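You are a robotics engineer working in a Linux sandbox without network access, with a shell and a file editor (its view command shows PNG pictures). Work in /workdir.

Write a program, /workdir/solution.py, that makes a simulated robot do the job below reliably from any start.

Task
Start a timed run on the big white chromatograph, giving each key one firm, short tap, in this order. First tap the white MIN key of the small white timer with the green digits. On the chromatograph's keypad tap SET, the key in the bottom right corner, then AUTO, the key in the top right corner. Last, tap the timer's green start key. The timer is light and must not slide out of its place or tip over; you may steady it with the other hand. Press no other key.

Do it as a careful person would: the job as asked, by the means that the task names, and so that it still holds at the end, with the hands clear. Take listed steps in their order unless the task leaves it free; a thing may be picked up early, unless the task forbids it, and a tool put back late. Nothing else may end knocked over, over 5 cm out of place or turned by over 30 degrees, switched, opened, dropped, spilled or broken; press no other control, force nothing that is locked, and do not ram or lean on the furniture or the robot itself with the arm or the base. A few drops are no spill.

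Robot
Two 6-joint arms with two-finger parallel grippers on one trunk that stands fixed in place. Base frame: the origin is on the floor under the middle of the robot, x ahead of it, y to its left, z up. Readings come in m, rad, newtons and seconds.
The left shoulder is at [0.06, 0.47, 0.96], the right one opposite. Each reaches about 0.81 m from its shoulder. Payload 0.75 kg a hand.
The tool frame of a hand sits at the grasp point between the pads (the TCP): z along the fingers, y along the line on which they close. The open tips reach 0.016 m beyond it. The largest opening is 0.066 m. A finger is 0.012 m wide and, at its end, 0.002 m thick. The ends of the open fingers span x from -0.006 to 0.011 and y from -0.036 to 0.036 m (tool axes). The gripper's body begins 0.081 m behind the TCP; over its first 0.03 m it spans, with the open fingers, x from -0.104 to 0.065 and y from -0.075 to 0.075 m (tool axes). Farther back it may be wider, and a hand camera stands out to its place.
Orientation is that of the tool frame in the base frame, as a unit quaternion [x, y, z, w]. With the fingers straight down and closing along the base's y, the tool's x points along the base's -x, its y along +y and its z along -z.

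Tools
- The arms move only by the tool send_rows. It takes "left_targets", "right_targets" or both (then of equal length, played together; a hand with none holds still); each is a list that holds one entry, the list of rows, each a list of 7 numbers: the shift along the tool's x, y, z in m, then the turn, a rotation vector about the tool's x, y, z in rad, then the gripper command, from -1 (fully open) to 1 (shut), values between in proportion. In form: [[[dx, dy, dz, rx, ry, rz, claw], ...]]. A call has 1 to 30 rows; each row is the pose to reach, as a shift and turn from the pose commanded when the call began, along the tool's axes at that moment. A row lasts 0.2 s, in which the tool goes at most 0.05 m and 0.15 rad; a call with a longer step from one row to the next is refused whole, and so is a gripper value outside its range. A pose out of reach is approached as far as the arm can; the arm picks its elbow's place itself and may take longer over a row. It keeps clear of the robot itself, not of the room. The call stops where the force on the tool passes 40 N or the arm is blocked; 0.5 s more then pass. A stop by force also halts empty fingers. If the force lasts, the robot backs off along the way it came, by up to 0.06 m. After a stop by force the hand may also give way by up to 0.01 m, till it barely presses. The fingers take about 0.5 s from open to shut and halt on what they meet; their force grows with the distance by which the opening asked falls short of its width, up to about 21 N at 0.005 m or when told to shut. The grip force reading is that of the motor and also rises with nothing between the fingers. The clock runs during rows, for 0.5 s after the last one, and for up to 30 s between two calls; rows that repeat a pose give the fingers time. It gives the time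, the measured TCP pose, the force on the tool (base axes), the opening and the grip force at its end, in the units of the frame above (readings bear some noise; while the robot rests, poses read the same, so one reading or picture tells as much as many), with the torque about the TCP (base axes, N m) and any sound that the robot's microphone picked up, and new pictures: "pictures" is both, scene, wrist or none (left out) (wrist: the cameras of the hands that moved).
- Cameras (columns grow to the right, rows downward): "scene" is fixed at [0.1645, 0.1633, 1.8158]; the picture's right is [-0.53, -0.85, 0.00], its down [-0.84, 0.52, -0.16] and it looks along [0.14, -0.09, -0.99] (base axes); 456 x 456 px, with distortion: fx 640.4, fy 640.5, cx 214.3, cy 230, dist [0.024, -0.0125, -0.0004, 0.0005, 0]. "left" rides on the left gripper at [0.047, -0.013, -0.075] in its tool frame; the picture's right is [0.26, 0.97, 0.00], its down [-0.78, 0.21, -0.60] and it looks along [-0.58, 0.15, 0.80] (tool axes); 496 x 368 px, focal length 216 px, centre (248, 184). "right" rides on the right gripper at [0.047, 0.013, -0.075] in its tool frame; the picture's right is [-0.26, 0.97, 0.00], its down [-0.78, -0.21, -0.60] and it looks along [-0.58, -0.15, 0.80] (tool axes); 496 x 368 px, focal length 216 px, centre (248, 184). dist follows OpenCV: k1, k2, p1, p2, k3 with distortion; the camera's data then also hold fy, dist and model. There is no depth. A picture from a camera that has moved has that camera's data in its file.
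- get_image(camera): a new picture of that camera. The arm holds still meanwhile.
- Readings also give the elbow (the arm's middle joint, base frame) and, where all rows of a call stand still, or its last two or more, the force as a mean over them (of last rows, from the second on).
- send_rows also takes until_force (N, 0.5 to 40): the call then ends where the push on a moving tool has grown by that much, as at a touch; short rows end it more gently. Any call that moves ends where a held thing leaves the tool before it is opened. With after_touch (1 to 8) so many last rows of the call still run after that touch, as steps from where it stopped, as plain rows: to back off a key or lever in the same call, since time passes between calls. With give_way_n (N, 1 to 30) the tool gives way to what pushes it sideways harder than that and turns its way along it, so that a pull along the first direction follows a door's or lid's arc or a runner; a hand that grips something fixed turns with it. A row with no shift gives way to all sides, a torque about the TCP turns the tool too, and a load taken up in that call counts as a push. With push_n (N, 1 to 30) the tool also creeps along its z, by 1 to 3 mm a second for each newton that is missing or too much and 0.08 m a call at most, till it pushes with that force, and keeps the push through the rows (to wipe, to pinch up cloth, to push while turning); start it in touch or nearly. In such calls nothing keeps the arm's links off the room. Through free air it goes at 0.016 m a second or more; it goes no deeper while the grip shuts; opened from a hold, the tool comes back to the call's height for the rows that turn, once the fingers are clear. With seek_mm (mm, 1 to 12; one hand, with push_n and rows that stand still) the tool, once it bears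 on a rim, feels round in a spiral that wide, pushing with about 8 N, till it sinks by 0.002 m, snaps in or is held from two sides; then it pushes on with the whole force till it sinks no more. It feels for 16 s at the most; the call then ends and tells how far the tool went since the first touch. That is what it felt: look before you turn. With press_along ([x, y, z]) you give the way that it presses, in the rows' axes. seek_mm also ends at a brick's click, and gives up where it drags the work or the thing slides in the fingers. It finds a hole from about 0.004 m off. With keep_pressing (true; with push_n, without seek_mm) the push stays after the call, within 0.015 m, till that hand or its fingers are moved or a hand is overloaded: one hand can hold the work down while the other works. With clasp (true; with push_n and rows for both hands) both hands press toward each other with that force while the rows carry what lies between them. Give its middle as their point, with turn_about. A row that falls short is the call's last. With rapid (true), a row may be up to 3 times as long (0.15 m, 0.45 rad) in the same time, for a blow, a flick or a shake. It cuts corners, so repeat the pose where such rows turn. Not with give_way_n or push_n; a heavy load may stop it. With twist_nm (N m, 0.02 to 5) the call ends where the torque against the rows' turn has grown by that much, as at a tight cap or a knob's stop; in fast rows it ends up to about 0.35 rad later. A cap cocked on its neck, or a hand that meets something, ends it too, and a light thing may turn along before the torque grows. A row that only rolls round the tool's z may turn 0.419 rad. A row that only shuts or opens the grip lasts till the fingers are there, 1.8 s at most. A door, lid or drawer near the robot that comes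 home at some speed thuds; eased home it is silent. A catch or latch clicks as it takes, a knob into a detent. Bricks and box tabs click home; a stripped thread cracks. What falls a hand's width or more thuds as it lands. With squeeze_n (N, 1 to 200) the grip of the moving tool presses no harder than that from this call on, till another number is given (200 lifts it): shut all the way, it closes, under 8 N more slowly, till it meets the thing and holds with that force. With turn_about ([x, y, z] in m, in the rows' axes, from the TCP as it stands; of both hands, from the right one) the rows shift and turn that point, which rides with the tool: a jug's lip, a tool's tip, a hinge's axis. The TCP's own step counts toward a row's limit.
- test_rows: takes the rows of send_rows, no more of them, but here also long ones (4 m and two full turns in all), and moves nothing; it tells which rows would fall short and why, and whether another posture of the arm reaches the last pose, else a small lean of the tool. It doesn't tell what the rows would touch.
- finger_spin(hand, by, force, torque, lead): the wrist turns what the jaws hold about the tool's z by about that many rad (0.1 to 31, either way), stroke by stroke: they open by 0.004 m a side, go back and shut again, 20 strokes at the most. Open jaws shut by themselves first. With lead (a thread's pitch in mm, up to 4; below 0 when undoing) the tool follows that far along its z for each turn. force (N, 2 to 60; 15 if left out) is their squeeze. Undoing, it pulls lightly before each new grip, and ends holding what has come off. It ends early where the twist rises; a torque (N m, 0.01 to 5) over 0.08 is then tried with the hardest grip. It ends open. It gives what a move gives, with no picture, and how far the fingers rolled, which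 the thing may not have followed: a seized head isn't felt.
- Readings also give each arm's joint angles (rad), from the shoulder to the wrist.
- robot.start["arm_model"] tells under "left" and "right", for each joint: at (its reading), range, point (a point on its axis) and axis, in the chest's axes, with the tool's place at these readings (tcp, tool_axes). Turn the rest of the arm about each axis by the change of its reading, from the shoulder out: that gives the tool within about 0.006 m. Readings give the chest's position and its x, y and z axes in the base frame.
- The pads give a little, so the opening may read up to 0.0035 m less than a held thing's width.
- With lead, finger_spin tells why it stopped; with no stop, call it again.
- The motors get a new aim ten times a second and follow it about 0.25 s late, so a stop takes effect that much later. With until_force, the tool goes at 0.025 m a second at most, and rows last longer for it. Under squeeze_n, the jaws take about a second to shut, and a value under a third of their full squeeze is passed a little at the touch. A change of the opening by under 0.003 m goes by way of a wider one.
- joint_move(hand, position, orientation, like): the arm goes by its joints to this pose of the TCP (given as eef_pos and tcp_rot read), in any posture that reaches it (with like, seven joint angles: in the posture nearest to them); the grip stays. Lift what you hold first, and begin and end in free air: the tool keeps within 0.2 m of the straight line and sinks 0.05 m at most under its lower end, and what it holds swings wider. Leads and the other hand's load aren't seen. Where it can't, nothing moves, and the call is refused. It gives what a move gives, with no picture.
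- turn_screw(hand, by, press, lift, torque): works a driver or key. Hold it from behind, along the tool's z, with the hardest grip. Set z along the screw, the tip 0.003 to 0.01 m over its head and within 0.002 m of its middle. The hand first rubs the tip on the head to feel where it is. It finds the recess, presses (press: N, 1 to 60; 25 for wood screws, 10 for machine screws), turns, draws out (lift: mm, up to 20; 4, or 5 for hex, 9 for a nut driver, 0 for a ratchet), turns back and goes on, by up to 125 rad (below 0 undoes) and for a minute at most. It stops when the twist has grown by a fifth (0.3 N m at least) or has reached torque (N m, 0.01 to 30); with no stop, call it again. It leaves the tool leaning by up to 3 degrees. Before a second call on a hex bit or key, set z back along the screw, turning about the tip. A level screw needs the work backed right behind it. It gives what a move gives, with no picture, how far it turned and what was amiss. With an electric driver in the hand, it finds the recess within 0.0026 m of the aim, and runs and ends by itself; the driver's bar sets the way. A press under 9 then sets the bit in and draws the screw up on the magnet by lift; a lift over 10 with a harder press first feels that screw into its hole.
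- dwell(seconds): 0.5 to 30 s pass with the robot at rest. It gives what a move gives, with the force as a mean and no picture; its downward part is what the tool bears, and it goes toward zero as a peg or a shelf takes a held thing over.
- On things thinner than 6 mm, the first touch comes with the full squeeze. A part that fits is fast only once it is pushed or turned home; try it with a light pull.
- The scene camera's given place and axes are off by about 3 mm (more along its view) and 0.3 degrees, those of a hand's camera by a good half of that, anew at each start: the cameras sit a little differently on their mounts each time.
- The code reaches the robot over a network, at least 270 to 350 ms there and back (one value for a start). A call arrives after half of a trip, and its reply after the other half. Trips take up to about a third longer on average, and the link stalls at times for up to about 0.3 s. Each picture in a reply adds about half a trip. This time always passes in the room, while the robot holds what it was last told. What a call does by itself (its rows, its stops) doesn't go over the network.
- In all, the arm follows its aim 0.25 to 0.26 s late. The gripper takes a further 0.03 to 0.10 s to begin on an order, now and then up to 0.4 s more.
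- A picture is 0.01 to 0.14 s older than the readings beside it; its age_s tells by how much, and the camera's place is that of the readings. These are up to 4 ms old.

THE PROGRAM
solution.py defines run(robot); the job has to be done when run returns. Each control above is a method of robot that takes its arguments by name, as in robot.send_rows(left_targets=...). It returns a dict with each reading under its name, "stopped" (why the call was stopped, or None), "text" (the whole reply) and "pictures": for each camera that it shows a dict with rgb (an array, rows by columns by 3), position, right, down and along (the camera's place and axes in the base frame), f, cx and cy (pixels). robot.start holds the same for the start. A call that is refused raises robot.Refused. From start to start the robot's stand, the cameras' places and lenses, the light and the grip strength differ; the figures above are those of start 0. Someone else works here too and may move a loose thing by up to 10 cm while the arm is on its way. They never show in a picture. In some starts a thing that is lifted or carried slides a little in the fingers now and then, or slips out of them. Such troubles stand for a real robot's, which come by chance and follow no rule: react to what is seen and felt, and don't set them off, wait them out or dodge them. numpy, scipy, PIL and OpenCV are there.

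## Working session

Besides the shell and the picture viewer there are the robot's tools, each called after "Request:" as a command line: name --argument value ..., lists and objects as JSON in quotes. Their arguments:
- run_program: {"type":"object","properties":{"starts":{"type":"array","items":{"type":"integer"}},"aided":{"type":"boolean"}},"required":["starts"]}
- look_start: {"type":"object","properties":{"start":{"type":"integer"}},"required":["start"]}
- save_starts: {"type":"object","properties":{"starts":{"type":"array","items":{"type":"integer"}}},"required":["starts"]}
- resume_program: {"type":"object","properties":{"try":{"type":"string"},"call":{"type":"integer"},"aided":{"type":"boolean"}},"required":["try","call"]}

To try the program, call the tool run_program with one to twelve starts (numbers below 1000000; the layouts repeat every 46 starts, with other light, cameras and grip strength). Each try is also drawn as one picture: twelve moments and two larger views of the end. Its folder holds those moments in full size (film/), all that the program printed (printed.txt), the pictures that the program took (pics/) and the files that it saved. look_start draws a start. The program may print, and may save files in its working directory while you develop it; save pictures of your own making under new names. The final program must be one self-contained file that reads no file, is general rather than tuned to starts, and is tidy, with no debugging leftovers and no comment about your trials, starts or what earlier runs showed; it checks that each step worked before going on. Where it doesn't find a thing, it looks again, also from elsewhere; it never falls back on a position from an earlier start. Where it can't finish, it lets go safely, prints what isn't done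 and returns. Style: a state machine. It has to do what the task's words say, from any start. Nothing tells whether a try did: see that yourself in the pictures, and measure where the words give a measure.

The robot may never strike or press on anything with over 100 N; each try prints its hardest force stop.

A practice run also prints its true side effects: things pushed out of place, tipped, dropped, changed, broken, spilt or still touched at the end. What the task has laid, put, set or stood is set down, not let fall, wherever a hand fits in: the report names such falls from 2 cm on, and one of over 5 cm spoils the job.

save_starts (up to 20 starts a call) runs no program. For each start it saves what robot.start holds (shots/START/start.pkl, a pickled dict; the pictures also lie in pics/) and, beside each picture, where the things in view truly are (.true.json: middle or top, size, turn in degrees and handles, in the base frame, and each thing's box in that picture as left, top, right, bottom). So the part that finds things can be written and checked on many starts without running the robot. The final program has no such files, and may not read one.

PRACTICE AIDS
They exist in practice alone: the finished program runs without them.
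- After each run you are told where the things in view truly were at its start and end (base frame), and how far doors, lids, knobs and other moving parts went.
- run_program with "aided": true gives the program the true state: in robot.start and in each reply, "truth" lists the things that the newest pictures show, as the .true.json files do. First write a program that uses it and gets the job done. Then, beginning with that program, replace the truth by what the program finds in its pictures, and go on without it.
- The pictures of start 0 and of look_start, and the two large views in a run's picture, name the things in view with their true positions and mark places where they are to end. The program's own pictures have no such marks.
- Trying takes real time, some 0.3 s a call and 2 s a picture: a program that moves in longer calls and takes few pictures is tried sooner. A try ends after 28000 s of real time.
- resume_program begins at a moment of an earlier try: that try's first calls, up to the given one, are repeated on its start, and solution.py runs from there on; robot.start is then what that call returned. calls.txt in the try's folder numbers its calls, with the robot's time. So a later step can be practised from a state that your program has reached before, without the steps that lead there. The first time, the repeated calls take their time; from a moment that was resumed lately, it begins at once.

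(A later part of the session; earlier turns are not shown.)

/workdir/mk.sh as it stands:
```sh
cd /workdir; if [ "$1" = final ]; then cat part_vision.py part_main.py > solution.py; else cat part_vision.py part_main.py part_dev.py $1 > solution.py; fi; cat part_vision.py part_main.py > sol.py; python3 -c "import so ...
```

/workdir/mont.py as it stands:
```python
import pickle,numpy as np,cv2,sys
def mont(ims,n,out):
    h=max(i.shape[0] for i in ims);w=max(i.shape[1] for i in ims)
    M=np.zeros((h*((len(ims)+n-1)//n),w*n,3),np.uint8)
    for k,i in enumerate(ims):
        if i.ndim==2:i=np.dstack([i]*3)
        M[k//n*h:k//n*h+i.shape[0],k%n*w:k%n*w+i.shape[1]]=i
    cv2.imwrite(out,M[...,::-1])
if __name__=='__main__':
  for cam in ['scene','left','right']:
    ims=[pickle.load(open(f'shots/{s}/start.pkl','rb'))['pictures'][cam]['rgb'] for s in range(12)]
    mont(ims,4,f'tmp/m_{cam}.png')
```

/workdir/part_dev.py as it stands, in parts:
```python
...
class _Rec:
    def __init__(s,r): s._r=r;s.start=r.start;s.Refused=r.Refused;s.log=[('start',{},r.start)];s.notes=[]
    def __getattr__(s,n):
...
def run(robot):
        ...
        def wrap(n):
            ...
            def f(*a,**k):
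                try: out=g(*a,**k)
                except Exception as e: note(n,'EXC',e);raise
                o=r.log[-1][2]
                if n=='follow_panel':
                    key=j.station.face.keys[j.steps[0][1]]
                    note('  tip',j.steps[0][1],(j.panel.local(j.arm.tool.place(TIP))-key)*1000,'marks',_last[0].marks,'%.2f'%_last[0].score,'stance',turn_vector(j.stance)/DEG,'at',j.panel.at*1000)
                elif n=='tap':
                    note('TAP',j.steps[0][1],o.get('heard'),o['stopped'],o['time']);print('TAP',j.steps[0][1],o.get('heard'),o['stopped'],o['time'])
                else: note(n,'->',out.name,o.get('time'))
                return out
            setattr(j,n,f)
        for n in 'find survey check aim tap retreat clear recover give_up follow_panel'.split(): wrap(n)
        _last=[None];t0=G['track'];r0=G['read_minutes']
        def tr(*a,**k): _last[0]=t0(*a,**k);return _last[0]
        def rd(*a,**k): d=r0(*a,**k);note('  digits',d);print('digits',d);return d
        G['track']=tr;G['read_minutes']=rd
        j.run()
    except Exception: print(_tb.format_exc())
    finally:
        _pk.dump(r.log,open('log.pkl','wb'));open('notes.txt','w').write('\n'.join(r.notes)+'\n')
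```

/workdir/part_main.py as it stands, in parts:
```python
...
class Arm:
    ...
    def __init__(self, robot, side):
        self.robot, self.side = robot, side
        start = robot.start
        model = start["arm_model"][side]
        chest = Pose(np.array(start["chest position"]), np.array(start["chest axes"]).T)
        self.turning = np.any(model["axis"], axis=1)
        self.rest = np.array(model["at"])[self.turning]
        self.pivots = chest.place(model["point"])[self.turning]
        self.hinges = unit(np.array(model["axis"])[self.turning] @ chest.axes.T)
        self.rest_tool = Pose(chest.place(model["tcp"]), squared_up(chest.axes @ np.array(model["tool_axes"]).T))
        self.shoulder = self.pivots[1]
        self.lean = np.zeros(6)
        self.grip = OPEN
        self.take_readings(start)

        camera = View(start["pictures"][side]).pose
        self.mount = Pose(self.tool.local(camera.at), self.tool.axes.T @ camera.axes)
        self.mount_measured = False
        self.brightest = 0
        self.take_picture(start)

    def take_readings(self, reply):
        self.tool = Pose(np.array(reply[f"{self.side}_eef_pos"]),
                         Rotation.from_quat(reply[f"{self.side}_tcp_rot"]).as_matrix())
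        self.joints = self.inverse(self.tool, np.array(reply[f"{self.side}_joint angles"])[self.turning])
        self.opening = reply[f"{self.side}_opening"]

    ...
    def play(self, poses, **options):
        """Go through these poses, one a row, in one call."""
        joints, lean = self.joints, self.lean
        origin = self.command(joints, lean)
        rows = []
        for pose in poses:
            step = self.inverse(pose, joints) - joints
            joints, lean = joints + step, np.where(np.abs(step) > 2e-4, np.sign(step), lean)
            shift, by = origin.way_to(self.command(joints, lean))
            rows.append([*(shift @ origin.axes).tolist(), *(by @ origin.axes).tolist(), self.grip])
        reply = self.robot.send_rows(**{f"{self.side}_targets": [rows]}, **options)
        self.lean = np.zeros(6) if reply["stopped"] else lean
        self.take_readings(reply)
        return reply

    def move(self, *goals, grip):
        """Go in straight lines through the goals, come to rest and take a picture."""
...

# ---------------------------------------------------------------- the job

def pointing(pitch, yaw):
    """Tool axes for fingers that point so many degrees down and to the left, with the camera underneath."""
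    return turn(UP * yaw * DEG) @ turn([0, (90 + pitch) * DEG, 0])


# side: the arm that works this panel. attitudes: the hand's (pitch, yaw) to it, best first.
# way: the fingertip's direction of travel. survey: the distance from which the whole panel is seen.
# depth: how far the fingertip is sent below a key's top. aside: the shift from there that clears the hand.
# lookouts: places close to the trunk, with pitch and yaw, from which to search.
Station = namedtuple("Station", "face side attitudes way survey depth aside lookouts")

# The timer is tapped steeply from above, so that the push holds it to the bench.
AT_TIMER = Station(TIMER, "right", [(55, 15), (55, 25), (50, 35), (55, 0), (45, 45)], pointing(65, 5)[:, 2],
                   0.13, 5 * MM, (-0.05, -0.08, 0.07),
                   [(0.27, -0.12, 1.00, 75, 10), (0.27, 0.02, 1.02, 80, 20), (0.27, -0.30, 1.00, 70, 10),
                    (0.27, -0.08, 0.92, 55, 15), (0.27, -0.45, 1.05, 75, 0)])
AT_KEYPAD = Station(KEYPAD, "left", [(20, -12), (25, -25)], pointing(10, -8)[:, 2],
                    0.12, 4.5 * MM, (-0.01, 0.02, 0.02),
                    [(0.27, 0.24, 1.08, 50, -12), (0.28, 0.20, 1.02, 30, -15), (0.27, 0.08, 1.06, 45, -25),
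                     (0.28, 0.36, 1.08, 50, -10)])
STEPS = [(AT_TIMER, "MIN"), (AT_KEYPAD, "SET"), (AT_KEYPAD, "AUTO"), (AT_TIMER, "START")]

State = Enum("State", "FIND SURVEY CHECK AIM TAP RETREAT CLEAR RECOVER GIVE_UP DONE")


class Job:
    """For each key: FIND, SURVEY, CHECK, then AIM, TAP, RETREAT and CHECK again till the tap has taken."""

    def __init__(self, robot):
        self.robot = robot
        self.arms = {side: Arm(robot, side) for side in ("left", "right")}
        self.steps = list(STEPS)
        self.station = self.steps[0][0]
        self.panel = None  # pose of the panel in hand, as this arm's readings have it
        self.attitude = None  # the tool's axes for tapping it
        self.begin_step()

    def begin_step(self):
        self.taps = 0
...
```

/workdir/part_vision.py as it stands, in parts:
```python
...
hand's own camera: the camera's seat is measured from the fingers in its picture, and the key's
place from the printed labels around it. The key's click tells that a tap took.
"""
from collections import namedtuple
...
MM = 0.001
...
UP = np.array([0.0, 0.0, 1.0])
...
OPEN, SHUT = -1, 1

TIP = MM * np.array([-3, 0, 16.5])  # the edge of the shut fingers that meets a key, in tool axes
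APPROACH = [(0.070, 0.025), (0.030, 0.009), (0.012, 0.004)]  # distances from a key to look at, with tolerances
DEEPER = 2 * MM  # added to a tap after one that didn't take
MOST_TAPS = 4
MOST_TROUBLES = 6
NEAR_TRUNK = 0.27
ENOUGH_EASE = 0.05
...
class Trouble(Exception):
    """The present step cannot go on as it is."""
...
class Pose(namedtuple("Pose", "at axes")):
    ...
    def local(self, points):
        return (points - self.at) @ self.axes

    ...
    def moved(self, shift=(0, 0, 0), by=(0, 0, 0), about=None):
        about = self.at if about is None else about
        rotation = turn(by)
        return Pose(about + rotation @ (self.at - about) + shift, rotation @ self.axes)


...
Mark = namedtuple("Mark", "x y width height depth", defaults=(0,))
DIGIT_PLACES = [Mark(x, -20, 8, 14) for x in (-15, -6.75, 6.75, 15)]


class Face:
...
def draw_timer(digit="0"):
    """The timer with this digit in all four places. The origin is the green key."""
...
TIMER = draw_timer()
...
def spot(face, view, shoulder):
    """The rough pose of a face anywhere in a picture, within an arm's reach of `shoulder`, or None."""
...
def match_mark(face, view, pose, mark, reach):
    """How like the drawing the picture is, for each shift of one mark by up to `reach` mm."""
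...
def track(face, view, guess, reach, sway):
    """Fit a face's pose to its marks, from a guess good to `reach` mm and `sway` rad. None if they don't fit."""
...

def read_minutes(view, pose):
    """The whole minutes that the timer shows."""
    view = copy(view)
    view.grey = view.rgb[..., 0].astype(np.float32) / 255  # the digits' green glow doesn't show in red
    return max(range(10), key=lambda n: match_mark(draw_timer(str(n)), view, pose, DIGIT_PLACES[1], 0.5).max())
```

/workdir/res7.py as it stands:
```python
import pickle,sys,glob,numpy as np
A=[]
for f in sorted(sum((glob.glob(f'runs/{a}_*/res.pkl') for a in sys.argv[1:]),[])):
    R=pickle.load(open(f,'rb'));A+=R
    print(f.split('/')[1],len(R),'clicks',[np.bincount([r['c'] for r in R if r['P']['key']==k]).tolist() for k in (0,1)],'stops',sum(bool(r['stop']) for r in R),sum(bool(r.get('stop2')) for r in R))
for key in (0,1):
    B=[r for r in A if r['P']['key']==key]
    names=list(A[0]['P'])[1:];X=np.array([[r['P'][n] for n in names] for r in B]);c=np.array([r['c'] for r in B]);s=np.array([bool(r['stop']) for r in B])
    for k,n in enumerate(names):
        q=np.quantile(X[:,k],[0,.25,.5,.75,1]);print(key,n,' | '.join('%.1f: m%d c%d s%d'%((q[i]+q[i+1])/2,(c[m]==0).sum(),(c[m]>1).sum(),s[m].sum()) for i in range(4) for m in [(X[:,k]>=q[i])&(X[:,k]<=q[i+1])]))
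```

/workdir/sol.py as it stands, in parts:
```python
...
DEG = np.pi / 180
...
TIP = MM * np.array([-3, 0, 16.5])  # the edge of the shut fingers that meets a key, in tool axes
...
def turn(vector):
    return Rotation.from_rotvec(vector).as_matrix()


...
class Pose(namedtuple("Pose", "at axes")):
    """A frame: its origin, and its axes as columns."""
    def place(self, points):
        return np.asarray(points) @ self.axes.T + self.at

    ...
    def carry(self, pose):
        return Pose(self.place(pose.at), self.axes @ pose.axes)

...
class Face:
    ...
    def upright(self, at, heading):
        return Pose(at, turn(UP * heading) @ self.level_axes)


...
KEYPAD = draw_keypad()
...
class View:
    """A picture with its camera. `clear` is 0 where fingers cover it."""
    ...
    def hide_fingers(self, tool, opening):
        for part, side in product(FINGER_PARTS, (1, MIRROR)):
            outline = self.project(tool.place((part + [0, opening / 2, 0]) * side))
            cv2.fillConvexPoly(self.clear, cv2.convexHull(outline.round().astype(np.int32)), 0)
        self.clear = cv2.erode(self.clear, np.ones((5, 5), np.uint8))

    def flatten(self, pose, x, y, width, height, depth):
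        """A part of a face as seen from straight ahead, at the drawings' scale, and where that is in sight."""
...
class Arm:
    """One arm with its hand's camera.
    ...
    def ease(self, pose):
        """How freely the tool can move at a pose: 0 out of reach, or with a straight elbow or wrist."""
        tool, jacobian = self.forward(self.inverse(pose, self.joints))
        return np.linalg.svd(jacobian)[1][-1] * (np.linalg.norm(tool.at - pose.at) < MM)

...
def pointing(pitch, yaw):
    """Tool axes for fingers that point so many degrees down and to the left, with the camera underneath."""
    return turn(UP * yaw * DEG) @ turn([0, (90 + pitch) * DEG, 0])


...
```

Request:
run_program --starts '[20,21,22,23]' --aided true

```text
start 20: the program ran to its end; ended at 45 s after 21 calls; force stops 0; side effects: none; picture: runs/019_start20/film.png
truly, at the start (base frame, m): timer min key middle [0.501, -0.05, 0.738], slid to -0.0 (shut 0.0, open 0.002); set key on the white chromatograph middle [0.432, 0.138, 0.837], slid to -0.0 (shut 0.0, open 0.002); auto key on the white chromatograph middle [0.432, 0.138, 1.017], slid to -0.0 (shut 0.0, open 0.002); timer start key middle [0.501, -0.08, 0.738], slid to -0.0 (shut 0.0, open 0.002); start key on the white chromatograph middle [0.432, 0.23, 1.017], slid to -0.0 (shut 0.0, open 0.002); stop key on the white chromatograph middle [0.432, 0.184, 1.017], slid to -0.0 (shut 0.0, open 0.002); heat key on the white chromatograph middle [0.432, 0.23, 0.981], slid to -0.0 (shut 0.0, open 0.002); cool key on the white chromatograph middle [0.432, 0.184, 0.981], slid to -0.0 (shut 0.0, open 0.002); ignite key on the white chromatograph middle [0.432, 0.138, 0.981], slid to -0.0 (shut 0.0, open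 0.002); seven key on the white chromatograph middle [0.432, 0.23, 0.945], slid to -0.0 (shut 0.0, open 0.002); eight key on the white chromatograph middle [0.432, 0.184, 0.945], slid to -0.0 (shut 0.0, open 0.002); nine key on the white chromatograph middle [0.432, 0.138, 0.945], slid to -0.0 (shut 0.0, open 0.002); wash vial middle [0.505, 0.15, 1.223], turned -91.0 degrees; four key on the white chromatograph middle [0.432, 0.23, 0.909], slid to -0.0 (shut 0.0, open 0.002); five key on the white chromatograph middle [0.432, 0.184, 0.909], slid to -0.0 (shut 0.0, open 0.002); six key on the white chromatograph middle [0.432, 0.138, 0.909], slid to -0.0 (shut 0.0, open 0.002)
truly, at the end (base frame, m): timer min key middle [0.501, -0.05, 0.738], slid to -0.0 (shut 0.0, open 0.002); set key on the white chromatograph middle [0.432, 0.138, 0.837], slid to -0.0 (shut 0.0, open 0.002); auto key on the white chromatograph middle [0.432, 0.138, 1.017], slid to -0.0 (shut 0.0, open 0.002); timer start key middle [0.501, -0.08, 0.738], slid to -0.0 (shut 0.0, open 0.002); three key on the white chromatograph middle [0.432, 0.138, 0.873], slid to -0.0 (shut 0.0, open 0.002); zero key on the white chromatograph middle [0.432, 0.184, 0.837], slid to -0.0 (shut 0.0, open 0.002); two key on the white chromatograph middle [0.432, 0.184, 0.873], slid to -0.0 (shut 0.0, open 0.002); six key on the white chromatograph middle [0.432, 0.138, 0.909], slid to -0.0 (shut 0.0, open 0.002); white chromatograph mains switch middle [0.427, 0.172, 0.764], turned to 7.0 degrees (shut -7.0, open 7.0); five key on the white chromatograph middle [0.432, 0.184, 0.909], slid to -0.0 (shut 0.0, open 0.002); flame off key on the white chromatograph middle [0.432, 0.23, 0.837], slid to -0.0 (shut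 0.0, open 0.002); one key on the white chromatograph middle [0.432, 0.23, 0.873], slid to -0.0 (shut 0.0, open 0.002); nine key on the white chromatograph middle [0.432, 0.138, 0.945], slid to -0.0 (shut 0.0, open 0.002); four key on the white chromatograph middle [0.432, 0.23, 0.909], slid to -0.0 (shut 0.0, open 0.002); eight key on the white chromatograph middle [0.432, 0.184, 0.945], slid to -0.0 (shut 0.0, open 0.002); seven key on the white chromatograph middle [0.432, 0.23, 0.945], slid to -0.0 (shut 0.0, open 0.002)
truly, parts that move: timer min key slides from 0 (shut) to 2 (open) mm: -0 at the start, -0 to -0 on the way, -0 at the end; set key on the white chromatograph slides from 0 (shut) to 2 (open) mm: -0 at the start, -0 to -0 on the way, -0 at the end; auto key on the white chromatograph slides from 0 (shut) to 2 (open) mm: -0 at the start, -0 to -0 on the way, -0 at the end; timer start key slides from 0 (shut) to 2 (open) mm: -0 at the start, -0 to -0 on the way, -0 at the end; start key on the white chromatograph slides from 0 (shut) to 2 (open) mm: -0 at the start, -0 to -0 on the way, -0 at the end; stop key on the white chromatograph slides from 0 (shut) to 2 (open) mm: -0 at the start, -0 to -0 on the way, -0 at the end; heat key on the white chromatograph slides from 0 (shut) to 2 (open) mm: -0 at the start, -0 to -0 on the way, -0 at the end; cool key on the white chromatograph slides from 0 (shut) to 2 (open) mm: -0 at the start, -0 to -0 on the way, -0 at the end
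^^^^^^^^^
  File "solution.py", line 592, in follow_panel
    raise Trouble(f"the {self.station.face.name} is not where it was last seen")
<run_path>.Trouble: the keypad is not where it was last seen

start 21: the program ran to its end; ended at 722 s after 405 calls; force stops 0; side effects: none; picture: runs/019_start21/film.png
truly, at the start (base frame, m): timer min key middle [0.501, 0.0, 0.738], slid to -0.0 (shut 0.0, open 0.002); set key on the white chromatograph middle [0.432, 0.188, 0.837], slid to -0.0 (shut 0.0, open 0.002); auto key on the white chromatograph middle [0.432, 0.188, 1.017], slid to -0.0 (shut 0.0, open 0.002); timer start key middle [0.501, -0.03, 0.738], slid to -0.0 (shut 0.0, open 0.002); start key on the white chromatograph middle [0.432, 0.28, 1.017], slid to -0.0 (shut 0.0, open 0.002); stop key on the white chromatograph middle [0.432, 0.234, 1.017], slid to -0.0 (shut 0.0, open 0.002); heat key on the white chromatograph middle [0.432, 0.28, 0.981], slid to -0.0 (shut 0.0, open 0.002); cool key on the white chromatograph middle [0.432, 0.234, 0.981], slid to -0.0 (shut 0.0, open 0.002); ignite key on the white chromatograph middle [0.432, 0.188, 0.981], slid to -0.0 (shut 0.0, open 0.002); seven key on the white chromatograph middle [0.432, 0.28, 0.945], slid to -0.0 (shut 0.0, open 0.002); eight key on the white chromatograph middle [0.432, 0.234, 0.945], slid to -0.0 (shut 0.0, open 0.002); wash vial middle [0.505, 0.2, 1.223], turned -91.0 degrees; nine key on the white chromatograph middle [0.432, 0.188, 0.945], slid to -0.0 (shut 0.0, open 0.002); sampler carousel middle [0.54, 0.235, 1.214], turned to 0.0 degrees (shut 0.0, open 360.0); four key on the white chromatograph middle [0.432, 0.28, 0.909], slid to -0.0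 (shut 0.0, open 0.002); five key on the white chromatograph middle [0.432, 0.234, 0.909], slid to -0.0 (shut 0.0, open 0.002)
truly, at the end (base frame, m): timer min key middle [0.501, 0.0, 0.738], slid to -0.0 (shut 0.0, open 0.002); set key on the white chromatograph middle [0.432, 0.188, 0.837], slid to -0.0 (shut 0.0, open 0.002); auto key on the white chromatograph middle [0.432, 0.188, 1.017], slid to -0.0 (shut 0.0, open 0.002); timer start key middle [0.501, -0.03, 0.738], slid to -0.0 (shut 0.0, open 0.002); ignite key on the white chromatograph middle [0.432, 0.188, 0.981], slid to -0.0 (shut 0.0, open 0.002); stop key on the white chromatograph middle [0.432, 0.234, 1.017], slid to -0.0 (shut 0.0, open 0.002); cool key on the white chromatograph middle [0.432, 0.234, 0.981], slid to -0.0 (shut 0.0, open 0.002); nine key on the white chromatograph middle [0.432, 0.188, 0.945], slid to -0.0 (shut 0.0, open 0.002); eight key on the white chromatograph middle [0.432, 0.234, 0.945], slid to -0.0 (shut 0.0, open 0.002); start key on the white chromatograph middle [0.432, 0.28, 1.017], slid to -0.0 (shut 0.0, open 0.002); heat key on the white chromatograph middle [0.432, 0.28, 0.981], slid to -0.0 (shut 0.0, open 0.002); six key on the white chromatograph middle [0.432, 0.188, 0.909], slid to -0.0 (shut 0.0, open 0.002); seven key on the white chromatograph middle [0.432, 0.28, 0.945], slid to -0.0 (shut 0.0, open 0.002); five key on the white chromatograph middle [0.432, 0.234, 0.909], slid to -0.0 (shut 0.0, open 0.002); four key on the white chromatograph middle [0.432, 0.28, 0.909], slid to -0.0 (shut 0.0, open 0.002); three key on the white chromatograph middle [0.432, 0.188, 0.873], slid to -0.0 (shut 0.0, open 0.002)
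truly, parts that move: timer min key slides from 0 (shut) to 2 (open) mm: -0 at the start, -0 to -0 on the way, -0 at the end; set key on the white chromatograph slides from 0 (shut) to 2 (open) mm: -0 at the start, -0 to -0 on the way, -0 at the end; auto key on the white chromatograph slides from 0 (shut) to 2 (open) mm: -0 at the start, -0 to -0 on the way, -0 at the end; timer start key slides from 0 (shut) to 2 (open) mm: -0 at the start, -0 to -0 on the way, -0 at the end; start key on the white chromatograph slides from 0 (shut) to 2 (open) mm: -0 at the start, -0 to -0 on the way, -0 at the end; stop key on the white chromatograph slides from 0 (shut) to 2 (open) mm: -0 at the start, -0 to -0 on the way, -0 at the end; heat key on the white chromatograph slides from 0 (shut) to 2 (open) mm: -0 at the start, -0 to -0 on the way, -0 at the end; cool key on the white chromatograph slides from 0 (shut) to 2 (open) mm: -0 at the start, -0 to -0 on the way, -0 at the end

start 22: the program ran to its end; ended at 164 s after 94 calls; force stops 1, the hardest at 40 N; side effects: none; picture: runs/019_start22/film.png
truly, at the start (base frame, m): timer min key middle [0.551, -0.05, 0.738], slid to -0.0 (shut 0.0, open 0.002); set key on the white chromatograph middle [0.482, 0.138, 0.837], slid to -0.0 (shut 0.0, open 0.002); auto key on the white chromatograph middle [0.482, 0.138, 1.017], slid to -0.0 (shut 0.0, open 0.002); timer start key middle [0.551, -0.08, 0.738], slid to -0.0 (shut 0.0, open 0.002); stop key on the white chromatograph middle [0.482, 0.184, 1.017], slid to -0.0 (shut 0.0, open 0.002); start key on the white chromatograph middle [0.482, 0.23, 1.017], slid to -0.0 (shut 0.0, open 0.002); cool key on the white chromatograph middle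 [0.482, 0.184, 0.981], slid to -0.0 (shut 0.0, open 0.002); ignite key on the white chromatograph middle [0.482, 0.138, 0.981], slid to -0.0 (shut 0.0, open 0.002); heat key on the white chromatograph middle [0.482, 0.23, 0.981], slid to -0.0 (shut 0.0, open 0.002); eight key on the white chromatograph middle [0.482, 0.184, 0.945], slid to -0.0 (shut 0.0, open 0.002); nine key on the white chromatograph middle [0.482, 0.138, 0.945], slid to -0.0 (shut 0.0, open 0.002); seven key on the white chromatograph middle [0.482, 0.23, 0.945], slid to -0.0 (shut 0.0, open 0.002); wash vial middle [0.555, 0.15, 1.223], turned -91.0 degrees; five key on the white chromatograph middle [0.482, 0.184, 0.909], slid to -0.0 (shut 0.0, open 0.002); six key on the white chromatograph middle [0.482, 0.138, 0.909], slid to -0.0 (shut 0.0, open 0.002); four key on the white chromatograph middle [0.482, 0.23, 0.909], slid to -0.0 (shut 0.0, open 0.002)
truly, at the end (base frame, m): timer min key middle [0.551, -0.05, 0.738], slid to -0.0 (shut 0.0, open 0.002); set key on the white chromatograph middle [0.482, 0.138, 0.837], slid to -0.0 (shut 0.0, open 0.002); auto key on the white chromatograph middle [0.482, 0.138, 1.017], slid to -0.0 (shut 0.0, open 0.002); timer start key middle [0.551, -0.08, 0.738], slid to -0.0 (shut 0.0, open 0.002); three key on the white chromatograph middle [0.482, 0.138, 0.873], slid to -0.0 (shut 0.0, open 0.002); zero key on the white chromatograph middle [0.482, 0.184, 0.837], slid to -0.0 (shut 0.0, open 0.002); two key on the white chromatograph middle [0.482, 0.184, 0.873], slid to -0.0 (shut 0.0, open 0.002); six key on the white chromatograph middle [0.482, 0.138, 0.909], slid to -0.0 (shut 0.0, open 0.002); white chromatograph mains switch middle [0.477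, 0.172, 0.764], turned to 7.0 degrees (shut -7.0, open 7.0); five key on the white chromatograph middle [0.482, 0.184, 0.909], slid to -0.0 (shut 0.0, open 0.002); flame off key on the white chromatograph middle [0.482, 0.23, 0.837], slid to -0.0 (shut 0.0, open 0.002); one key on the white chromatograph middle [0.482, 0.23, 0.873], slid to -0.0 (shut 0.0, open 0.002); nine key on the white chromatograph middle [0.482, 0.138, 0.945], slid to -0.0 (shut 0.0, open 0.002); four key on the white chromatograph middle [0.482, 0.23, 0.909], slid to -0.0 (shut 0.0, open 0.002); eight key on the white chromatograph middle [0.482, 0.184, 0.945], slid to -0.0 (shut 0.0, open 0.002); seven key on the white chromatograph middle [0.482, 0.23, 0.945], slid to -0.0 (shut 0.0, open 0.002)
truly, parts that move: timer min key slides from 0 (shut) to 2 (open) mm: -0 at the start, -0 to -0 on the way, -0 at the end; set key on the white chromatograph slides from 0 (shut) to 2 (open) mm: -0 at the start, -0 to 1.4 on the way, -0 at the end; auto key on the white chromatograph slides from 0 (shut) to 2 (open) mm: -0 at the start, -0 to -0 on the way, -0 at the end; timer start key slides from 0 (shut) to 2 (open) mm: -0 at the start, -0 to -0 on the way, -0 at the end; stop key on the white chromatograph slides from 0 (shut) to 2 (open) mm: -0 at the start, -0 to -0 on the way, -0 at the end; start key on the white chromatograph slides from 0 (shut) to 2 (open) mm: -0 at the start, -0 to -0 on the way, -0 at the end; cool key on the white chromatograph slides from 0 (shut) to 2 (open) mm: -0 at the start, -0 to -0 on the way, -0 at the end; ignite key on the white chromatograph slides from 0 (shut) to 2 (open) mm: -0 at the start, -0 to -0 on the way, -0 at the end
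^^^^^^^^^
  File "solution.py", line 592, in follow_panel
    raise Trouble(f"the {self.station.face.name} is not where it was last seen")
<run_path>.Trouble: the keypad is not where it was last seen

start 23: the program ran to its end; ended at 707 s after 406 calls; force stops 1, the hardest at 40 N; side effects: none; picture: runs/019_start23/film.png
truly, at the start (base frame, m): timer min key middle [0.501, -0.05, 0.738], slid to -0.0 (shut 0.0, open 0.002); set key on the white chromatograph middle [0.432, 0.138, 0.837], slid to -0.0 (shut 0.0, open 0.002); auto key on the white chromatograph middle [0.432, 0.138, 1.017], slid to -0.0 (shut 0.0, open 0.002); timer start key middle [0.501, -0.08, 0.738], slid to -0.0 (shut 0.0, open 0.002); stop key on the white chromatograph middle [0.432, 0.184, 1.017], slid to -0.0 (shut 0.0, open 0.002); start key on the white chromatograph middle [0.432, 0.23, 1.017], slid to -0.0 (shut 0.0, open 0.002); cool key on the white chromatograph middle [0.432, 0.184, 0.981], slid to -0.0 (shut 0.0, open 0.002); ignite key on the white chromatograph middle [0.432, 0.138, 0.981], slid to -0.0 (shut 0.0, open 0.002); heat key on the white chromatograph middle [0.432, 0.23, 0.981], slid to -0.0 (shut 0.0, open 0.002); eight key on the white chromatograph middle [0.432, 0.184, 0.945], slid to -0.0 (shut 0.0, open 0.002); nine key on the white chromatograph middle [0.432, 0.138, 0.945], slid to -0.0 (shut 0.0, open 0.002); wash vial middle [0.505, 0.15, 1.223], turned -91.0 degrees; seven key on the white chromatograph middle [0.432, 0.23, 0.945], slid to -0.0 (shut 0.0, open 0.002); five key on the white chromatograph middle [0.432, 0.184, 0.909], slid to -0.0 (shut 0.0, open 0.002); sampler carousel middle [0.54, 0.185, 1.214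], turned to 0.0 degrees (shut 0.0, open 360.0); six key on the white chromatograph middle [0.432, 0.138, 0.909], slid to -0.0 (shut 0.0, open 0.002)
truly, at the end (base frame, m): timer min key middle [0.501, -0.05, 0.738], slid to -0.0 (shut 0.0, open 0.002); set key on the white chromatograph middle [0.432, 0.138, 0.837], slid to -0.0 (shut 0.0, open 0.002); auto key on the white chromatograph middle [0.432, 0.138, 1.017], slid to -0.0 (shut 0.0, open 0.002); timer start key middle [0.501, -0.08, 0.738], slid to -0.0 (shut 0.0, open 0.002); ignite key on the white chromatograph middle [0.432, 0.138, 0.981], slid to -0.0 (shut 0.0, open 0.002); stop key on the white chromatograph middle [0.432, 0.184, 1.017], slid to -0.0 (shut 0.0, open 0.002); cool key on the white chromatograph middle [0.432, 0.184, 0.981], slid to -0.0 (shut 0.0, open 0.002); nine key on the white chromatograph middle [0.432, 0.138, 0.945], slid to -0.0 (shut 0.0, open 0.002); eight key on the white chromatograph middle [0.432, 0.184, 0.945], slid to -0.0 (shut 0.0, open 0.002); start key on the white chromatograph middle [0.432, 0.23, 1.017], slid to -0.0 (shut 0.0, open 0.002); heat key on the white chromatograph middle [0.432, 0.23, 0.981], slid to -0.0 (shut 0.0, open 0.002); six key on the white chromatograph middle [0.432, 0.138, 0.909], slid to -0.0 (shut 0.0, open 0.002); seven key on the white chromatograph middle [0.432, 0.23, 0.945], slid to -0.0 (shut 0.0, open 0.002); five key on the white chromatograph middle [0.432, 0.184, 0.909], slid to -0.0 (shut 0.0, open 0.002); four key on the white chromatograph middle [0.432, 0.23, 0.909], slid to -0.0 (shut 0.0, open 0.002); three key on the white chromatograph middle [0.432, 0.138, 0.873], slid to -0.0 (shut 0.0, open 0.002)
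truly, parts that move: timer min key slides from 0 (shut) to 2 (open) mm: -0 at the start, -0 to -0 on the way, -0 at the end; set key on the white chromatograph slides from 0 (shut) to 2 (open) mm: -0 at the start, -0 to 2 on the way, -0 at the end; auto key on the white chromatograph slides from 0 (shut) to 2 (open) mm: -0 at the start, -0 to -0 on the way, -0 at the end; timer start key slides from 0 (shut) to 2 (open) mm: -0 at the start, -0 to -0 on the way, -0 at the end; stop key on the white chromatograph slides from 0 (shut) to 2 (open) mm: -0 at the start, -0 to -0 on the way, -0 at the end; start key on the white chromatograph slides from 0 (shut) to 2 (open) mm: -0 at the start, -0 to -0 on the way, -0 at the end; cool key on the white chromatograph slides from 0 (shut) to 2 (open) mm: -0 at the start, -0 to -0 on the way, -0 at the end; ignite key on the white chromatograph slides from 0 (shut) to 2 (open) mm: -0 at the start, -0 to -0 on the way, -0 at the end
```

```bash
cd /workdir && python3 res7.py 019
```

```text
019_start20 4 clicks [[0, 4], []] stops 0 0
019_start21 100 clicks [[0, 45, 4, 1], [5, 42, 3]] stops 0 0
019_start22 22 clicks [[0, 19, 2, 0, 1], []] stops 1 0
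019_start23 100 clicks [[0, 43, 6, 0, 1], [3, 44, 3]] stops 1 0
0 way -6.7: m0 c3 s0 | -1.8: m0 c2 s1 | 3.0: m0 c1 s1 | 7.9: m0 c9 s0
0 a -3.4: m0 c4 s2 | -2.4: m0 c5 s0 | -1.5: m0 c3 s0 | -0.5: m0 c3 s0
0 b -9.4: m0 c3 s1 | -8.1: m0 c3 s1 | -6.9: m0 c5 s0 | -5.8: m0 c4 s0
0 ow -19.0: m0 c7 s1 | -9.0: m0 c3 s0 | 3.4: m0 c2 s0 | 17.9: m0 c3 s1
0 ol 44.4: m0 c5 s1 | 52.7: m0 c2 s0 | 59.9: m0 c4 s0 | 66.5: m0 c4 s1
0 oy -18.8: m0 c3 s0 | -7.2: m0 c3 s1 | 4.0: m0 c4 s1 | 16.5: m0 c5 s0
0 wy -8.7: m0 c9 s1 | -2.9: m0 c1 s0 | 3.0: m0 c4 s1 | 9.0: m0 c1 s0
1 way -7.3: m3 c0 s0 | -2.3: m1 c0 s0 | 2.8: m2 c2 s0 | 7.8: m2 c4 s0
1 a -3.4: m0 c2 s0 | -2.2: m0 c3 s0 | -1.3: m4 c0 s0 | -0.5: m4 c1 s0
1 b -9.3: m0 c4 s0 | -7.9: m1 c1 s0 | -6.7: m1 c1 s0 | -5.5: m6 c0 s0
1 ow -19.0: m3 c2 s0 | -5.8: m2 c2 s0 | 7.7: m3 c0 s0 | 18.7: m0 c2 s0
1 ol 43.3: m1 c1 s0 | 51.8: m2 c1 s0 | 60.9: m2 c3 s0 | 67.1: m3 c1 s0
1 oy -17.6: m3 c0 s0 | -4.9: m1 c2 s0 | 8.0: m2 c1 s0 | 19.5: m2 c3 s0
1 wy -9.0: m1 c5 s0 | -3.4: m3 c1 s0 | 2.3: m3 c0 s0 | 8.7: m1 c0 s0
```

```bash
cd /workdir && python3 - <<'EOF'
import cv2,numpy as np,json,glob
from mont import mont
ims=[]
for s in (20,22):
    for f in sorted(glob.glob(f'runs/019_start{s}/pics/*_left.png'))[-4:]:
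        im=cv2.imread(f)[::-1,::-1,::-1].copy();cv2.putText(im,f[-12:-9],(5,20),0,.7,(255,255,0),2);ims.append(im)
        j=json.load(open(f[:-3]+'json'));print(f[-12:-9],j.get('position'),j.get('along'))
mont(ims,4,'tmp/show.png')
EOF
```

```text
021 [0.2981, 0.1485, 0.8243] [0.9779, 0.0175, 0.2084]
022 [0.3162, 0.155, 0.8178] [0.9776, 0.0249, 0.2094]
026 [0.2989, 0.1519, 0.8187] [0.9757, 0.024, 0.2177]
028 [0.3152, 0.1539, 0.8168] [0.9786, 0.0265, 0.204]
111 [0.3433, 0.1521, 0.8132] [0.9633, -0.0712, 0.2587]
113 [0.3631, 0.1528, 0.817] [0.9658, -0.0786, 0.2472]
116 [0.344, 0.1599, 0.8138] [0.9657, -0.0697, 0.2498]
117 [0.363, 0.1568, 0.814] [0.964, -0.0755, 0.2549]
```

View /workdir/tmp/show.png

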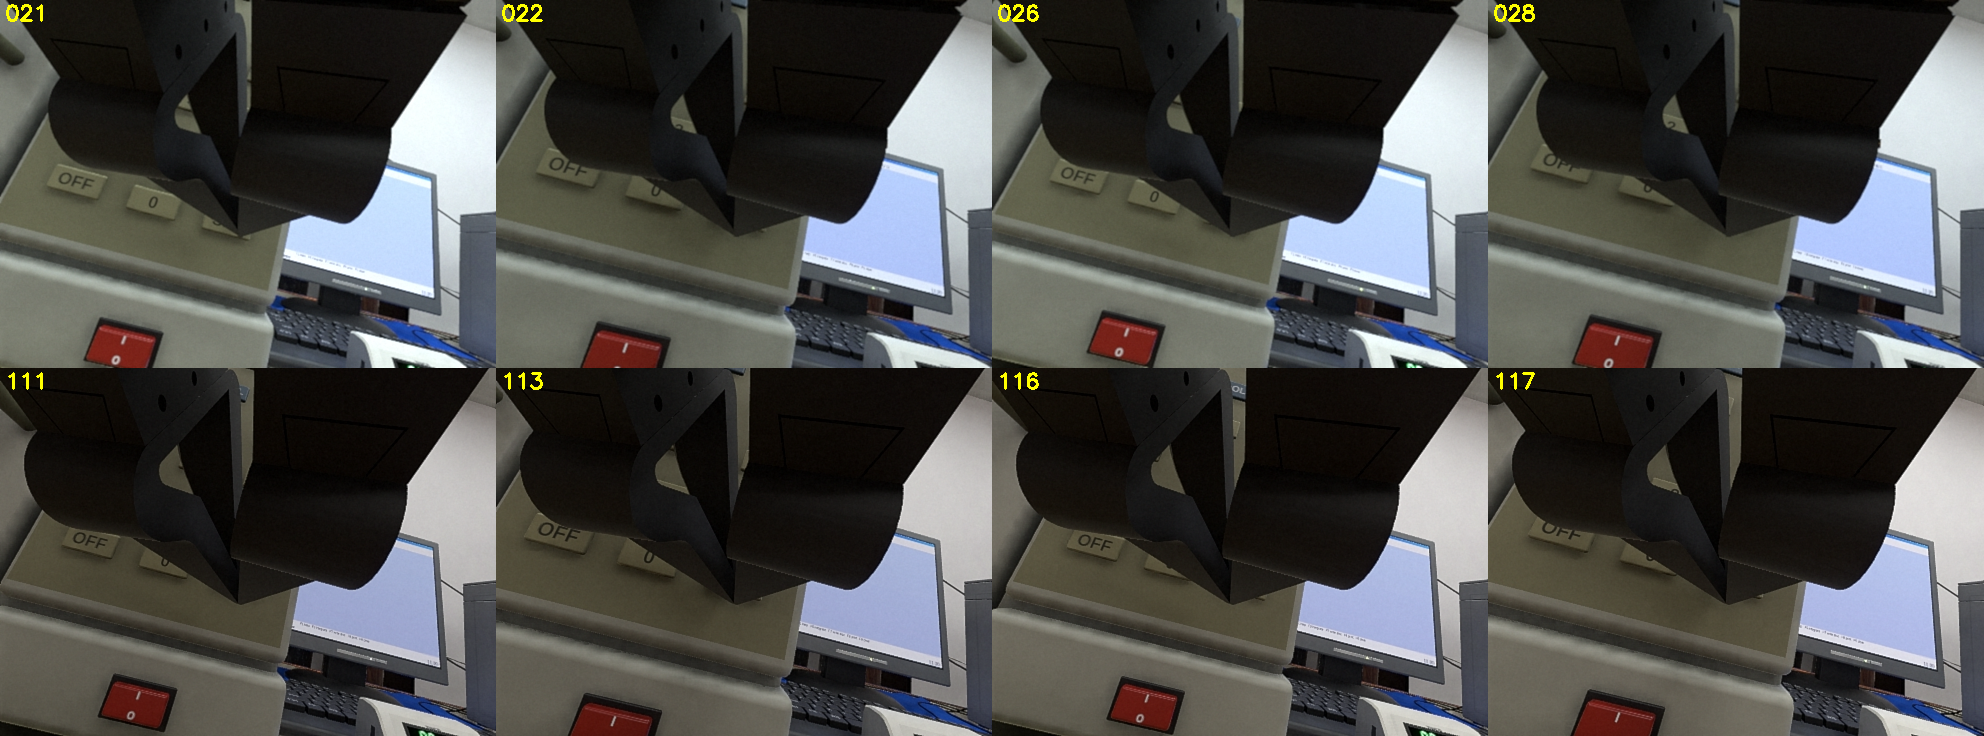

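```bash
cd /workdir && cat > tmp/vis.py <<'EOF'
import sys;sys.path.insert(0,'/workdir')
from sol import *
import pickle
class R: pass
for s in (0,1,2):
  r=R();r.start=pickle.load(open(f'/workdir/shots/{s}/start.pkl','rb'));r.Refused=Exception
  a=Arm(r,'left')
  origin={0:(.432,.234,.981),1:(.482,.184,.981),2:(.432,.184,.981)}[s]
  panel=KEYPAD.upright(np.array(origin),0)
  for pitch,yaw,roll in [(20,-12,0),(20,-12,15),(20,-12,25),(20,-12,35),(20,-12,-15),(20,0,25),(12,-12,25)]:
    ax=pointing(pitch,yaw)@turn([0,0,roll*DEG]);out=[]
    for key in ('SET','AUTO'):
      for d,low in ((.012,0),(.012,.004)):
        tip=panel.place(KEYPAD.keys[key])-[d,0,low];tool=Pose(tip-ax@TIP,ax)
        v=View(r.start['pictures']['left'],tool.carry(a.mount));v.hide_fingers(tool,0)
        vis=[v.flatten(panel,*m)[1].mean() for m in KEYPAD.marks]
        out.append(np.round([vis[i] for i in (0,1,17,18,19)],1).tolist() if key=='SET' else int(sum(x>.8 for x in vis)))
      out.append(round(a.ease(tool),3))
    if s==0 or roll==25 and pitch==20 and yaw==-12: print(s,pitch,yaw,roll,*[[round(x,1) for x in o] if isinstance(o,list) else o for o in out])
EOF
python3 tmp/vis.py
```

```text
0 20 -12 0 [0.3, 1.0, 1.0, 0.8, 0.0] [0.5, 1.0, 0.9, 0.4, 0.0] 0.155 5 6 0.119
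0 20 -12 15 [0.0, 1.0, 1.0, 1.0, 0.0] [0.0, 1.0, 1.0, 1.0, 0.0] 0.154 5 5 0.118
0 20 -12 25 [0.0, 1.0, 0.9, 1.0, 0.0] [0.0, 1.0, 0.9, 1.0, 0.0] 0.154 4 4 0.118
0 20 -12 35 [0.0, 1.0, 0.7, 1.0, 0.0] [0.0, 1.0, 0.7, 1.0, 0.0] 0.154 3 4 0.118
0 20 -12 -15 [1.0, 1.0, 0.0, 0.0, 0.0] [1.0, 1.0, 0.0, 0.0, 0.0] 0.155 6 6 0.119
0 20 0 25 [0.5, 1.0, 1.0, 1.0, 0.0] [0.5, 1.0, 1.0, 1.0, 0.0] 0.165 5 6 0.159
0 12 -12 25 [0.0, 1.0, 0.9, 1.0, 0.0] [0.0, 1.0, 0.9, 1.0, 0.0] 0.172 4 4 0.132
1 20 -12 25 [0.0, 1.0, 0.9, 1.0, 0.0] [0.0, 1.0, 0.9, 1.0, 0.0] 0.155 4 4 0.121
2 20 -12 25 [0.0, 1.0, 0.8, 1.0, 0.0] [0.0, 1.0, 0.8, 1.0, 0.0] 0.159 3 4 0.135
```

```bash
cd /workdir && python3 - <<'EOF'
s=open('part_vision.py').read()
s=s.replace('''place from the printed labels around it. The key's click tells that a tap took.
''','''place from the printed labels around it. The timer's digits, or the keypad's click, tell that a tap took.
''')
s=s.replace("TIP = MM * np.array([-3, 0, 16.5])","TIP = MM * np.array([-1.5, 0, 16.5])")
s=s.replace('''DEEPER = 2 * MM  # added to a tap after one that didn't take
''','''PRESS_STEP = 5.5 * MM  # the fingertip's way in the row that presses a key
DEEPER = 1.5 * MM  # added to a tap after one that didn't take
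FREE_GAP = 0.035  # the distance from a panel at which the fingers may open
''')
i=s.index("def read_minutes")
s=s[:i]+'''def read_digit(view, pose, place):
    """The digit that the timer shows in this place."""
    view = copy(view)
    view.grey = view.rgb[..., 0].astype(np.float32) / 255  # the digits' green glow doesn't show in red
    return max(range(10), key=lambda n: match_mark(draw_timer(str(n)), view, pose, place, 0.5).max())
'''
s=s.replace('''DIGIT_PLACES = [Mark(x, -20, 8, 14) for x in (-15, -6.75, 6.75, 15)]
''','''DIGIT_PLACES = [Mark(x, -20, 8, 14) for x in (-15, -6.75, 6.75, 15)]
MINUTES, SECONDS = DIGIT_PLACES[1::2]
''')
open('part_vision.py','w').write(s)

s=open('part_main.py').read()
s=s.replace('''        self.grip = OPEN
        self.take_readings(start)''','''        self.grip = OPEN
        self.clicked = False
        self.take_readings(start)''')
s=s.replace('''        self.take_readings(reply)
        return reply
''','''        self.clicked |= "click" in (reply.get("heard") or "")
        self.take_readings(reply)
        return reply
''')
i=s.index("# ---------------------------------------------------------------- the job")
s=s[:i]+'''# ---------------------------------------------------------------- the job

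def pointing(pitch, yaw, roll=0):
    """Tool axes for fingers that point so many degrees down and to the left, with the camera underneath."""
    return turn(UP * yaw * DEG) @ turn([0, (90 + pitch) * DEG, 0]) @ turn([0, 0, roll * DEG])


def heading_for(pitch, yaw):
    return pointing(pitch, yaw)[:, 2]


# side: the arm that works this panel. attitudes: the hand's angles to it, best first.
# way: the fingertip's direction onto a key. rebound: its shift off the key, which must not drag on it.
# surveys: the distances from which the whole panel is looked at. aside: the shift that then clears the hand.
# lookouts: places close to the trunk, with pitch and yaw, from which to search.
Station = namedtuple("Station", "face side attitudes way rebound surveys aside lookouts")

# The timer is tapped steeply from above, so that the push holds it to the bench.
AT_TIMER = Station(
    TIMER, "right", attitudes=[(55, 15), (55, 25), (50, 35), (55, 0), (45, 45)],
    way=heading_for(62, -8), rebound=-0.068 * heading_for(70, -25),
    surveys=(0.13, 0.085), aside=(-0.06, -0.08, 0.11),
    lookouts=[(0.27, -0.12, 1.00, 75, 10), (0.27, 0.02, 1.02, 80, 20), (0.27, -0.30, 1.00, 70, 10),
              (0.27, -0.08, 0.92, 55, 15), (0.27, -0.45, 1.05, 75, 0)])
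AT_KEYPAD = Station(
    KEYPAD, "left", attitudes=[(20, -8, 14), (25, -25, 14)],
    way=heading_for(-3, 4), rebound=-0.055 * heading_for(5, -5),
    surveys=(0.12,), aside=(-0.01, 0.02, 0.02),
    lookouts=[(0.27, 0.24, 1.08, 50, -12), (0.28, 0.20, 1.02, 30, -15), (0.27, 0.08, 1.06, 45, -25),
              (0.28, 0.36, 1.08, 50, -10)])

# depth: how far below the key's top the fingertip is sent. The lagging arm turns back about halfway there.
Step = namedtuple("Step", "station label depth")
STEPS = [Step(AT_TIMER, "MIN", 7.5 * MM), Step(AT_KEYPAD, "SET", 6.5 * MM),
         Step(AT_KEYPAD, "AUTO", 7 * MM), Step(AT_TIMER, "START", 7.5 * MM)]

State = Enum("State", "FIND SURVEY CHECK AIM TAP RETREAT CLEAR RECOVER GIVE_UP DONE")


class Job:
    """For each key: FIND, SURVEY, CHECK, then AIM, TAP, RETREAT and CHECK again till the tap has taken."""

    def __init__(self, robot):
        self.robot = robot
        self.arms = {side: Arm(robot, side) for side in ("left", "right")}
        self.steps = list(STEPS)
        self.station = self.steps[0].station
        self.panel = None  # pose of the panel in hand, as this arm's readings have it
        self.attitude = None  # the tool's axes for tapping it
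        self.minutes_before = None
        self.taps = 0
        self.troubles = 0

    def run(self):
        state = State.FIND
        while state is not State.DONE:
            try:
                state = getattr(self, state.name.lower())()
            except (Trouble, self.robot.Refused) as trouble:
                print(f"{state.name}: {trouble}")
                self.troubles += 1
                if state is State.GIVE_UP:
                    return
                state = State.RECOVER if self.troubles <= MOST_TROUBLES else State.GIVE_UP

    @property
    def arm(self):
        return self.arms[self.station.side]

    @property
    def key(self):
        return self.station.face.keys[self.steps[0].label]

    @property
    def more_to_do_here(self):
        return bool(self.steps) and self.steps[0].station is self.station

    @property
    def stance(self):
        """How the panel is turned from one that stands level and faces the robot."""
        return self.panel.axes @ self.station.face.level_axes.T

    def before(self, point, distance):
        """The tool's pose with the fingertip so far short of a point of the panel."""
        tip = self.panel.place(point) - distance * self.stance @ self.station.way
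        return Pose(tip - self.attitude @ TIP, self.attitude)

    def survey_pose(self, distance):
        return self.before((0, 0, 0), distance)

    def choose_attitude(self):
        options = []
        for angles in self.station.attitudes:
            self.attitude = self.stance @ pointing(*angles)
            ease = min(map(self.arm.ease, (self.before(self.key, 0), self.survey_pose(self.station.surveys[0]))))
            options.append((min(ease, ENOUGH_EASE), self.attitude))
        ease, self.attitude = max(options, key=lambda option: option[0])
        if ease == 0:
            raise Trouble(f"the {self.station.face.name} is out of reach")

    def follow_panel(self, reach, sway, marks):
        fix = track(self.station.face, self.arm.view, self.panel, reach, sway)
        if fix is None or fix.marks < marks:
            raise Trouble(f"the {self.station.face.name} is not where it was last seen")
        self.panel = fix.pose

    def back_off(self):
        """Draw shut fingers back from the panel, till they are free to open."""
        for _ in range(4):
            if self.arm.grip == OPEN or -self.panel.local(self.arm.tool.place(TIP))[2] > FREE_GAP:
                return
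            self.arm.play([self.arm.tool.moved(self.stance @ self.station.rebound)], rapid=True)
        raise Trouble(f"the fingers don't come free of the {self.station.face.name}")

    def drawn_in(self):
        """The tool's pose near the trunk, where a hand that still points straight down has room to swing."""
        tool = self.arm.tool
        hanging = tool.axes[2, 2] < -np.cos(10 * DEG)
        return tool.moved([min(NEAR_TRUNK - tool.at[0], 0) * hanging, 0, 0])

    def views(self):
        """Ever more pictures to search: the hand's own, the room's, then those from the lookouts."""
        yield self.arm.view
        yield View(self.robot.get_image(camera="scene")["pictures"]["scene"])
        for *at, pitch, yaw in self.station.lookouts:
            self.arm.move(self.drawn_in(), Pose(np.array(at), pointing(pitch, yaw)), grip=OPEN)
            yield self.arm.view

    def timer_runs(self):
        seconds = read_digit(self.arm.view, self.panel, SECONDS)
        for _ in range(3):
            self.arm.move(self.arm.tool, grip=OPEN)
            if read_digit(self.arm.view, self.panel, SECONDS) != seconds:
                return True
        return False

    def tap_took(self):
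        if self.station is AT_KEYPAD:
            return self.arm.clicked
        minutes = read_digit(self.arm.view, self.panel, MINUTES)
        if self.steps[0].label == "START":
            return minutes != self.minutes_before and self.timer_runs()
        if minutes > self.minutes_before + 1:
            print(f"The MIN key bounced: the timer went from {self.minutes_before} to {minutes} minutes.")
        return minutes != self.minutes_before

    # ------------------------------------------------------------ the states

    def find(self):
        for view in self.views():
            self.panel = spot(self.station.face, view, self.arm.shoulder)
            if self.panel is not None and self.arm.mount_measured:
                return State.SURVEY
        raise Trouble(f"the {self.station.face.name} was not found")

    def survey(self):
        for distance in self.station.surveys:
            for _ in range(3):
                self.choose_attitude()
                self.arm.move(self.drawn_in(), self.survey_pose(distance), grip=OPEN)
                self.panel = spot(self.station.face, self.arm.view, self.arm.shoulder) or self.panel
                self.follow_panel(12, 5 * DEG, marks=3)
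                self.follow_panel(4, 5 * DEG, marks=4)
                if np.linalg.norm(self.survey_pose(distance).at - self.arm.tool.at) < 0.3 * distance:
                    break
            else:
                raise Trouble(f"the hand doesn't get in front of the {self.station.face.name}")
        return State.CHECK

    def check(self):
        if self.taps == 0:
            if self.station is AT_TIMER:
                self.minutes_before = read_digit(self.arm.view, self.panel, MINUTES)
            return State.AIM
        if not self.tap_took():
            return State.AIM if self.taps < MOST_TAPS else State.GIVE_UP
        self.steps.pop(0)
        self.taps = self.troubles = 0
        return State.CHECK if self.more_to_do_here else State.CLEAR

    def aim(self):
        self.choose_attitude()
        for distance, tolerance in APPROACH:
            for _ in range(4):
                self.arm.move(self.before(self.key, distance), grip=SHUT)
                self.follow_panel(15, 0.5 * DEG, marks=2)
                if np.linalg.norm(self.before(self.key, distance).place(TIP) - self.arm.tool.place(TIP)) < tolerance:
                    break
            else:
                raise Trouble("the fingertip doesn't settle in front of the key")
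        if self.arm.opening > 3 * MM:
            raise Trouble("the fingers are not shut")
        return State.TAP

    def tap(self):
        """In and out in one call, with no rest between: a fingertip that lingers slips and makes the key chatter."""
        self.attitude = self.arm.tool.axes
        depth = self.steps[0].depth + self.taps * DEEPER
        self.arm.clicked = False
        self.arm.play([self.before(self.key, PRESS_STEP - depth), self.before(self.key, -depth),
                       self.before(self.key, 0).moved(self.stance @ self.station.rebound)], rapid=True)
        self.taps += 1
        return State.RETREAT

    def retreat(self):
        self.back_off()
        self.arm.move(self.survey_pose(self.station.surveys[-1]), grip=OPEN)
        self.follow_panel(15, 3 * DEG, marks=4)
        return State.CHECK

    def clear(self):
        self.arm.move(self.arm.tool.moved(self.station.aside), grip=OPEN)
        if not self.steps:
            return State.DONE
        self.station = self.steps[0].station
        return State.FIND

    def recover(self):
        self.back_off()
        self.arm.move(self.arm.tool, grip=OPEN)
        return State.FIND if self.more_to_do_here else State.CLEAR

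    def give_up(self):
        left = [f"{step.label} on the {step.station.face.name}" for step in self.steps]
        print("Not done:", ", ".join(left) or "moving the hand aside")
        self.back_off()
        return State.DONE


def run(robot):
    Job(robot).run()
'''
open('part_main.py','w').write(s)

s=open('part_dev.py').read()
s=s.replace("key=j.station.face.keys[j.steps[0][1]]","key=j.key").replace("r0=G['read_minutes']","r0=G['read_digit']").replace("G['read_minutes']=rd","G['read_digit']=rd")
s=s.replace(";print('TAP',j.steps[0][1],o.get('heard'),o['stopped'],o['time'])",";r.short.append('%s:%d%s'%(j.steps[0][1],(o.get('heard') or '').count('click'),'STOP' if o['stopped'] else ''))")
s=s.replace("print('digits',d)","r.short.append(str(d))").replace("s.notes=[]","s.notes=[];s.short=[]")
s=s.replace("    finally:\n","    finally:\n        print(*r.short[:40])\n")
s=s.replace("        j.run()\n","        G.get('_hook',lambda j,r:0)(j,r)\n        j.run()\n")
open('part_dev.py','w').write(s)
EOF
cat > x8.py <<'EOF'

def _hook(j,r):
    rng=np.random.default_rng(int(abs(r.start['pictures']['scene']['position'][0])*1e6))
    j.steps=[STEPS[0]]*3+[STEPS[3]]*2+[s._replace(depth=rng.uniform(4.5,8.5)*MM) for _ in range(30) for s in STEPS[1:3]]
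    res=[];took=j.tap_took;tap=j.tap
    def tp():
        tip=j.panel.local(j.arm.tool.place(TIP))-j.key;out=tap();o=r.log[-1][2]
        res.append(dict(k=j.steps[0].label,depth=j.steps[0].depth/MM,c=(o.get('heard') or '').count('click'),stop=o['stopped'],tip=tip/MM));_pk.dump(res,open('res.pkl','wb'));del r.log[60:-1];return out
    def tk(): r.short.append(str(took())[0]);return True
    j.tap=tp;j.tap_took=tk
EOF
sh mk.sh x8.py
cat > res8.py <<'EOF'
import pickle,sys,glob,numpy as np
np.set_printoptions(precision=1,suppress=True)
for f in sorted(sum((glob.glob(f'runs/{a}_*/res.pkl') for a in sys.argv[1:]),[])):
    R=pickle.load(open(f,'rb'))
    for k in ('MIN','SET','AUTO','START'):
        B=sorted([r for r in R if r['k']==k],key=lambda r:r['depth'])
        if len(B)>4: print(f[14:-8],k,' '.join('%d:'%d+''.join(str(r['c'])+('S' if r['stop'] else '') for r in B if int(r['depth'])==d) for d in range(4,10)),np.mean([r['tip'] for r in B],0),np.std([r['tip'] for r in B],0))
EOF
```

```text
(no output)
```

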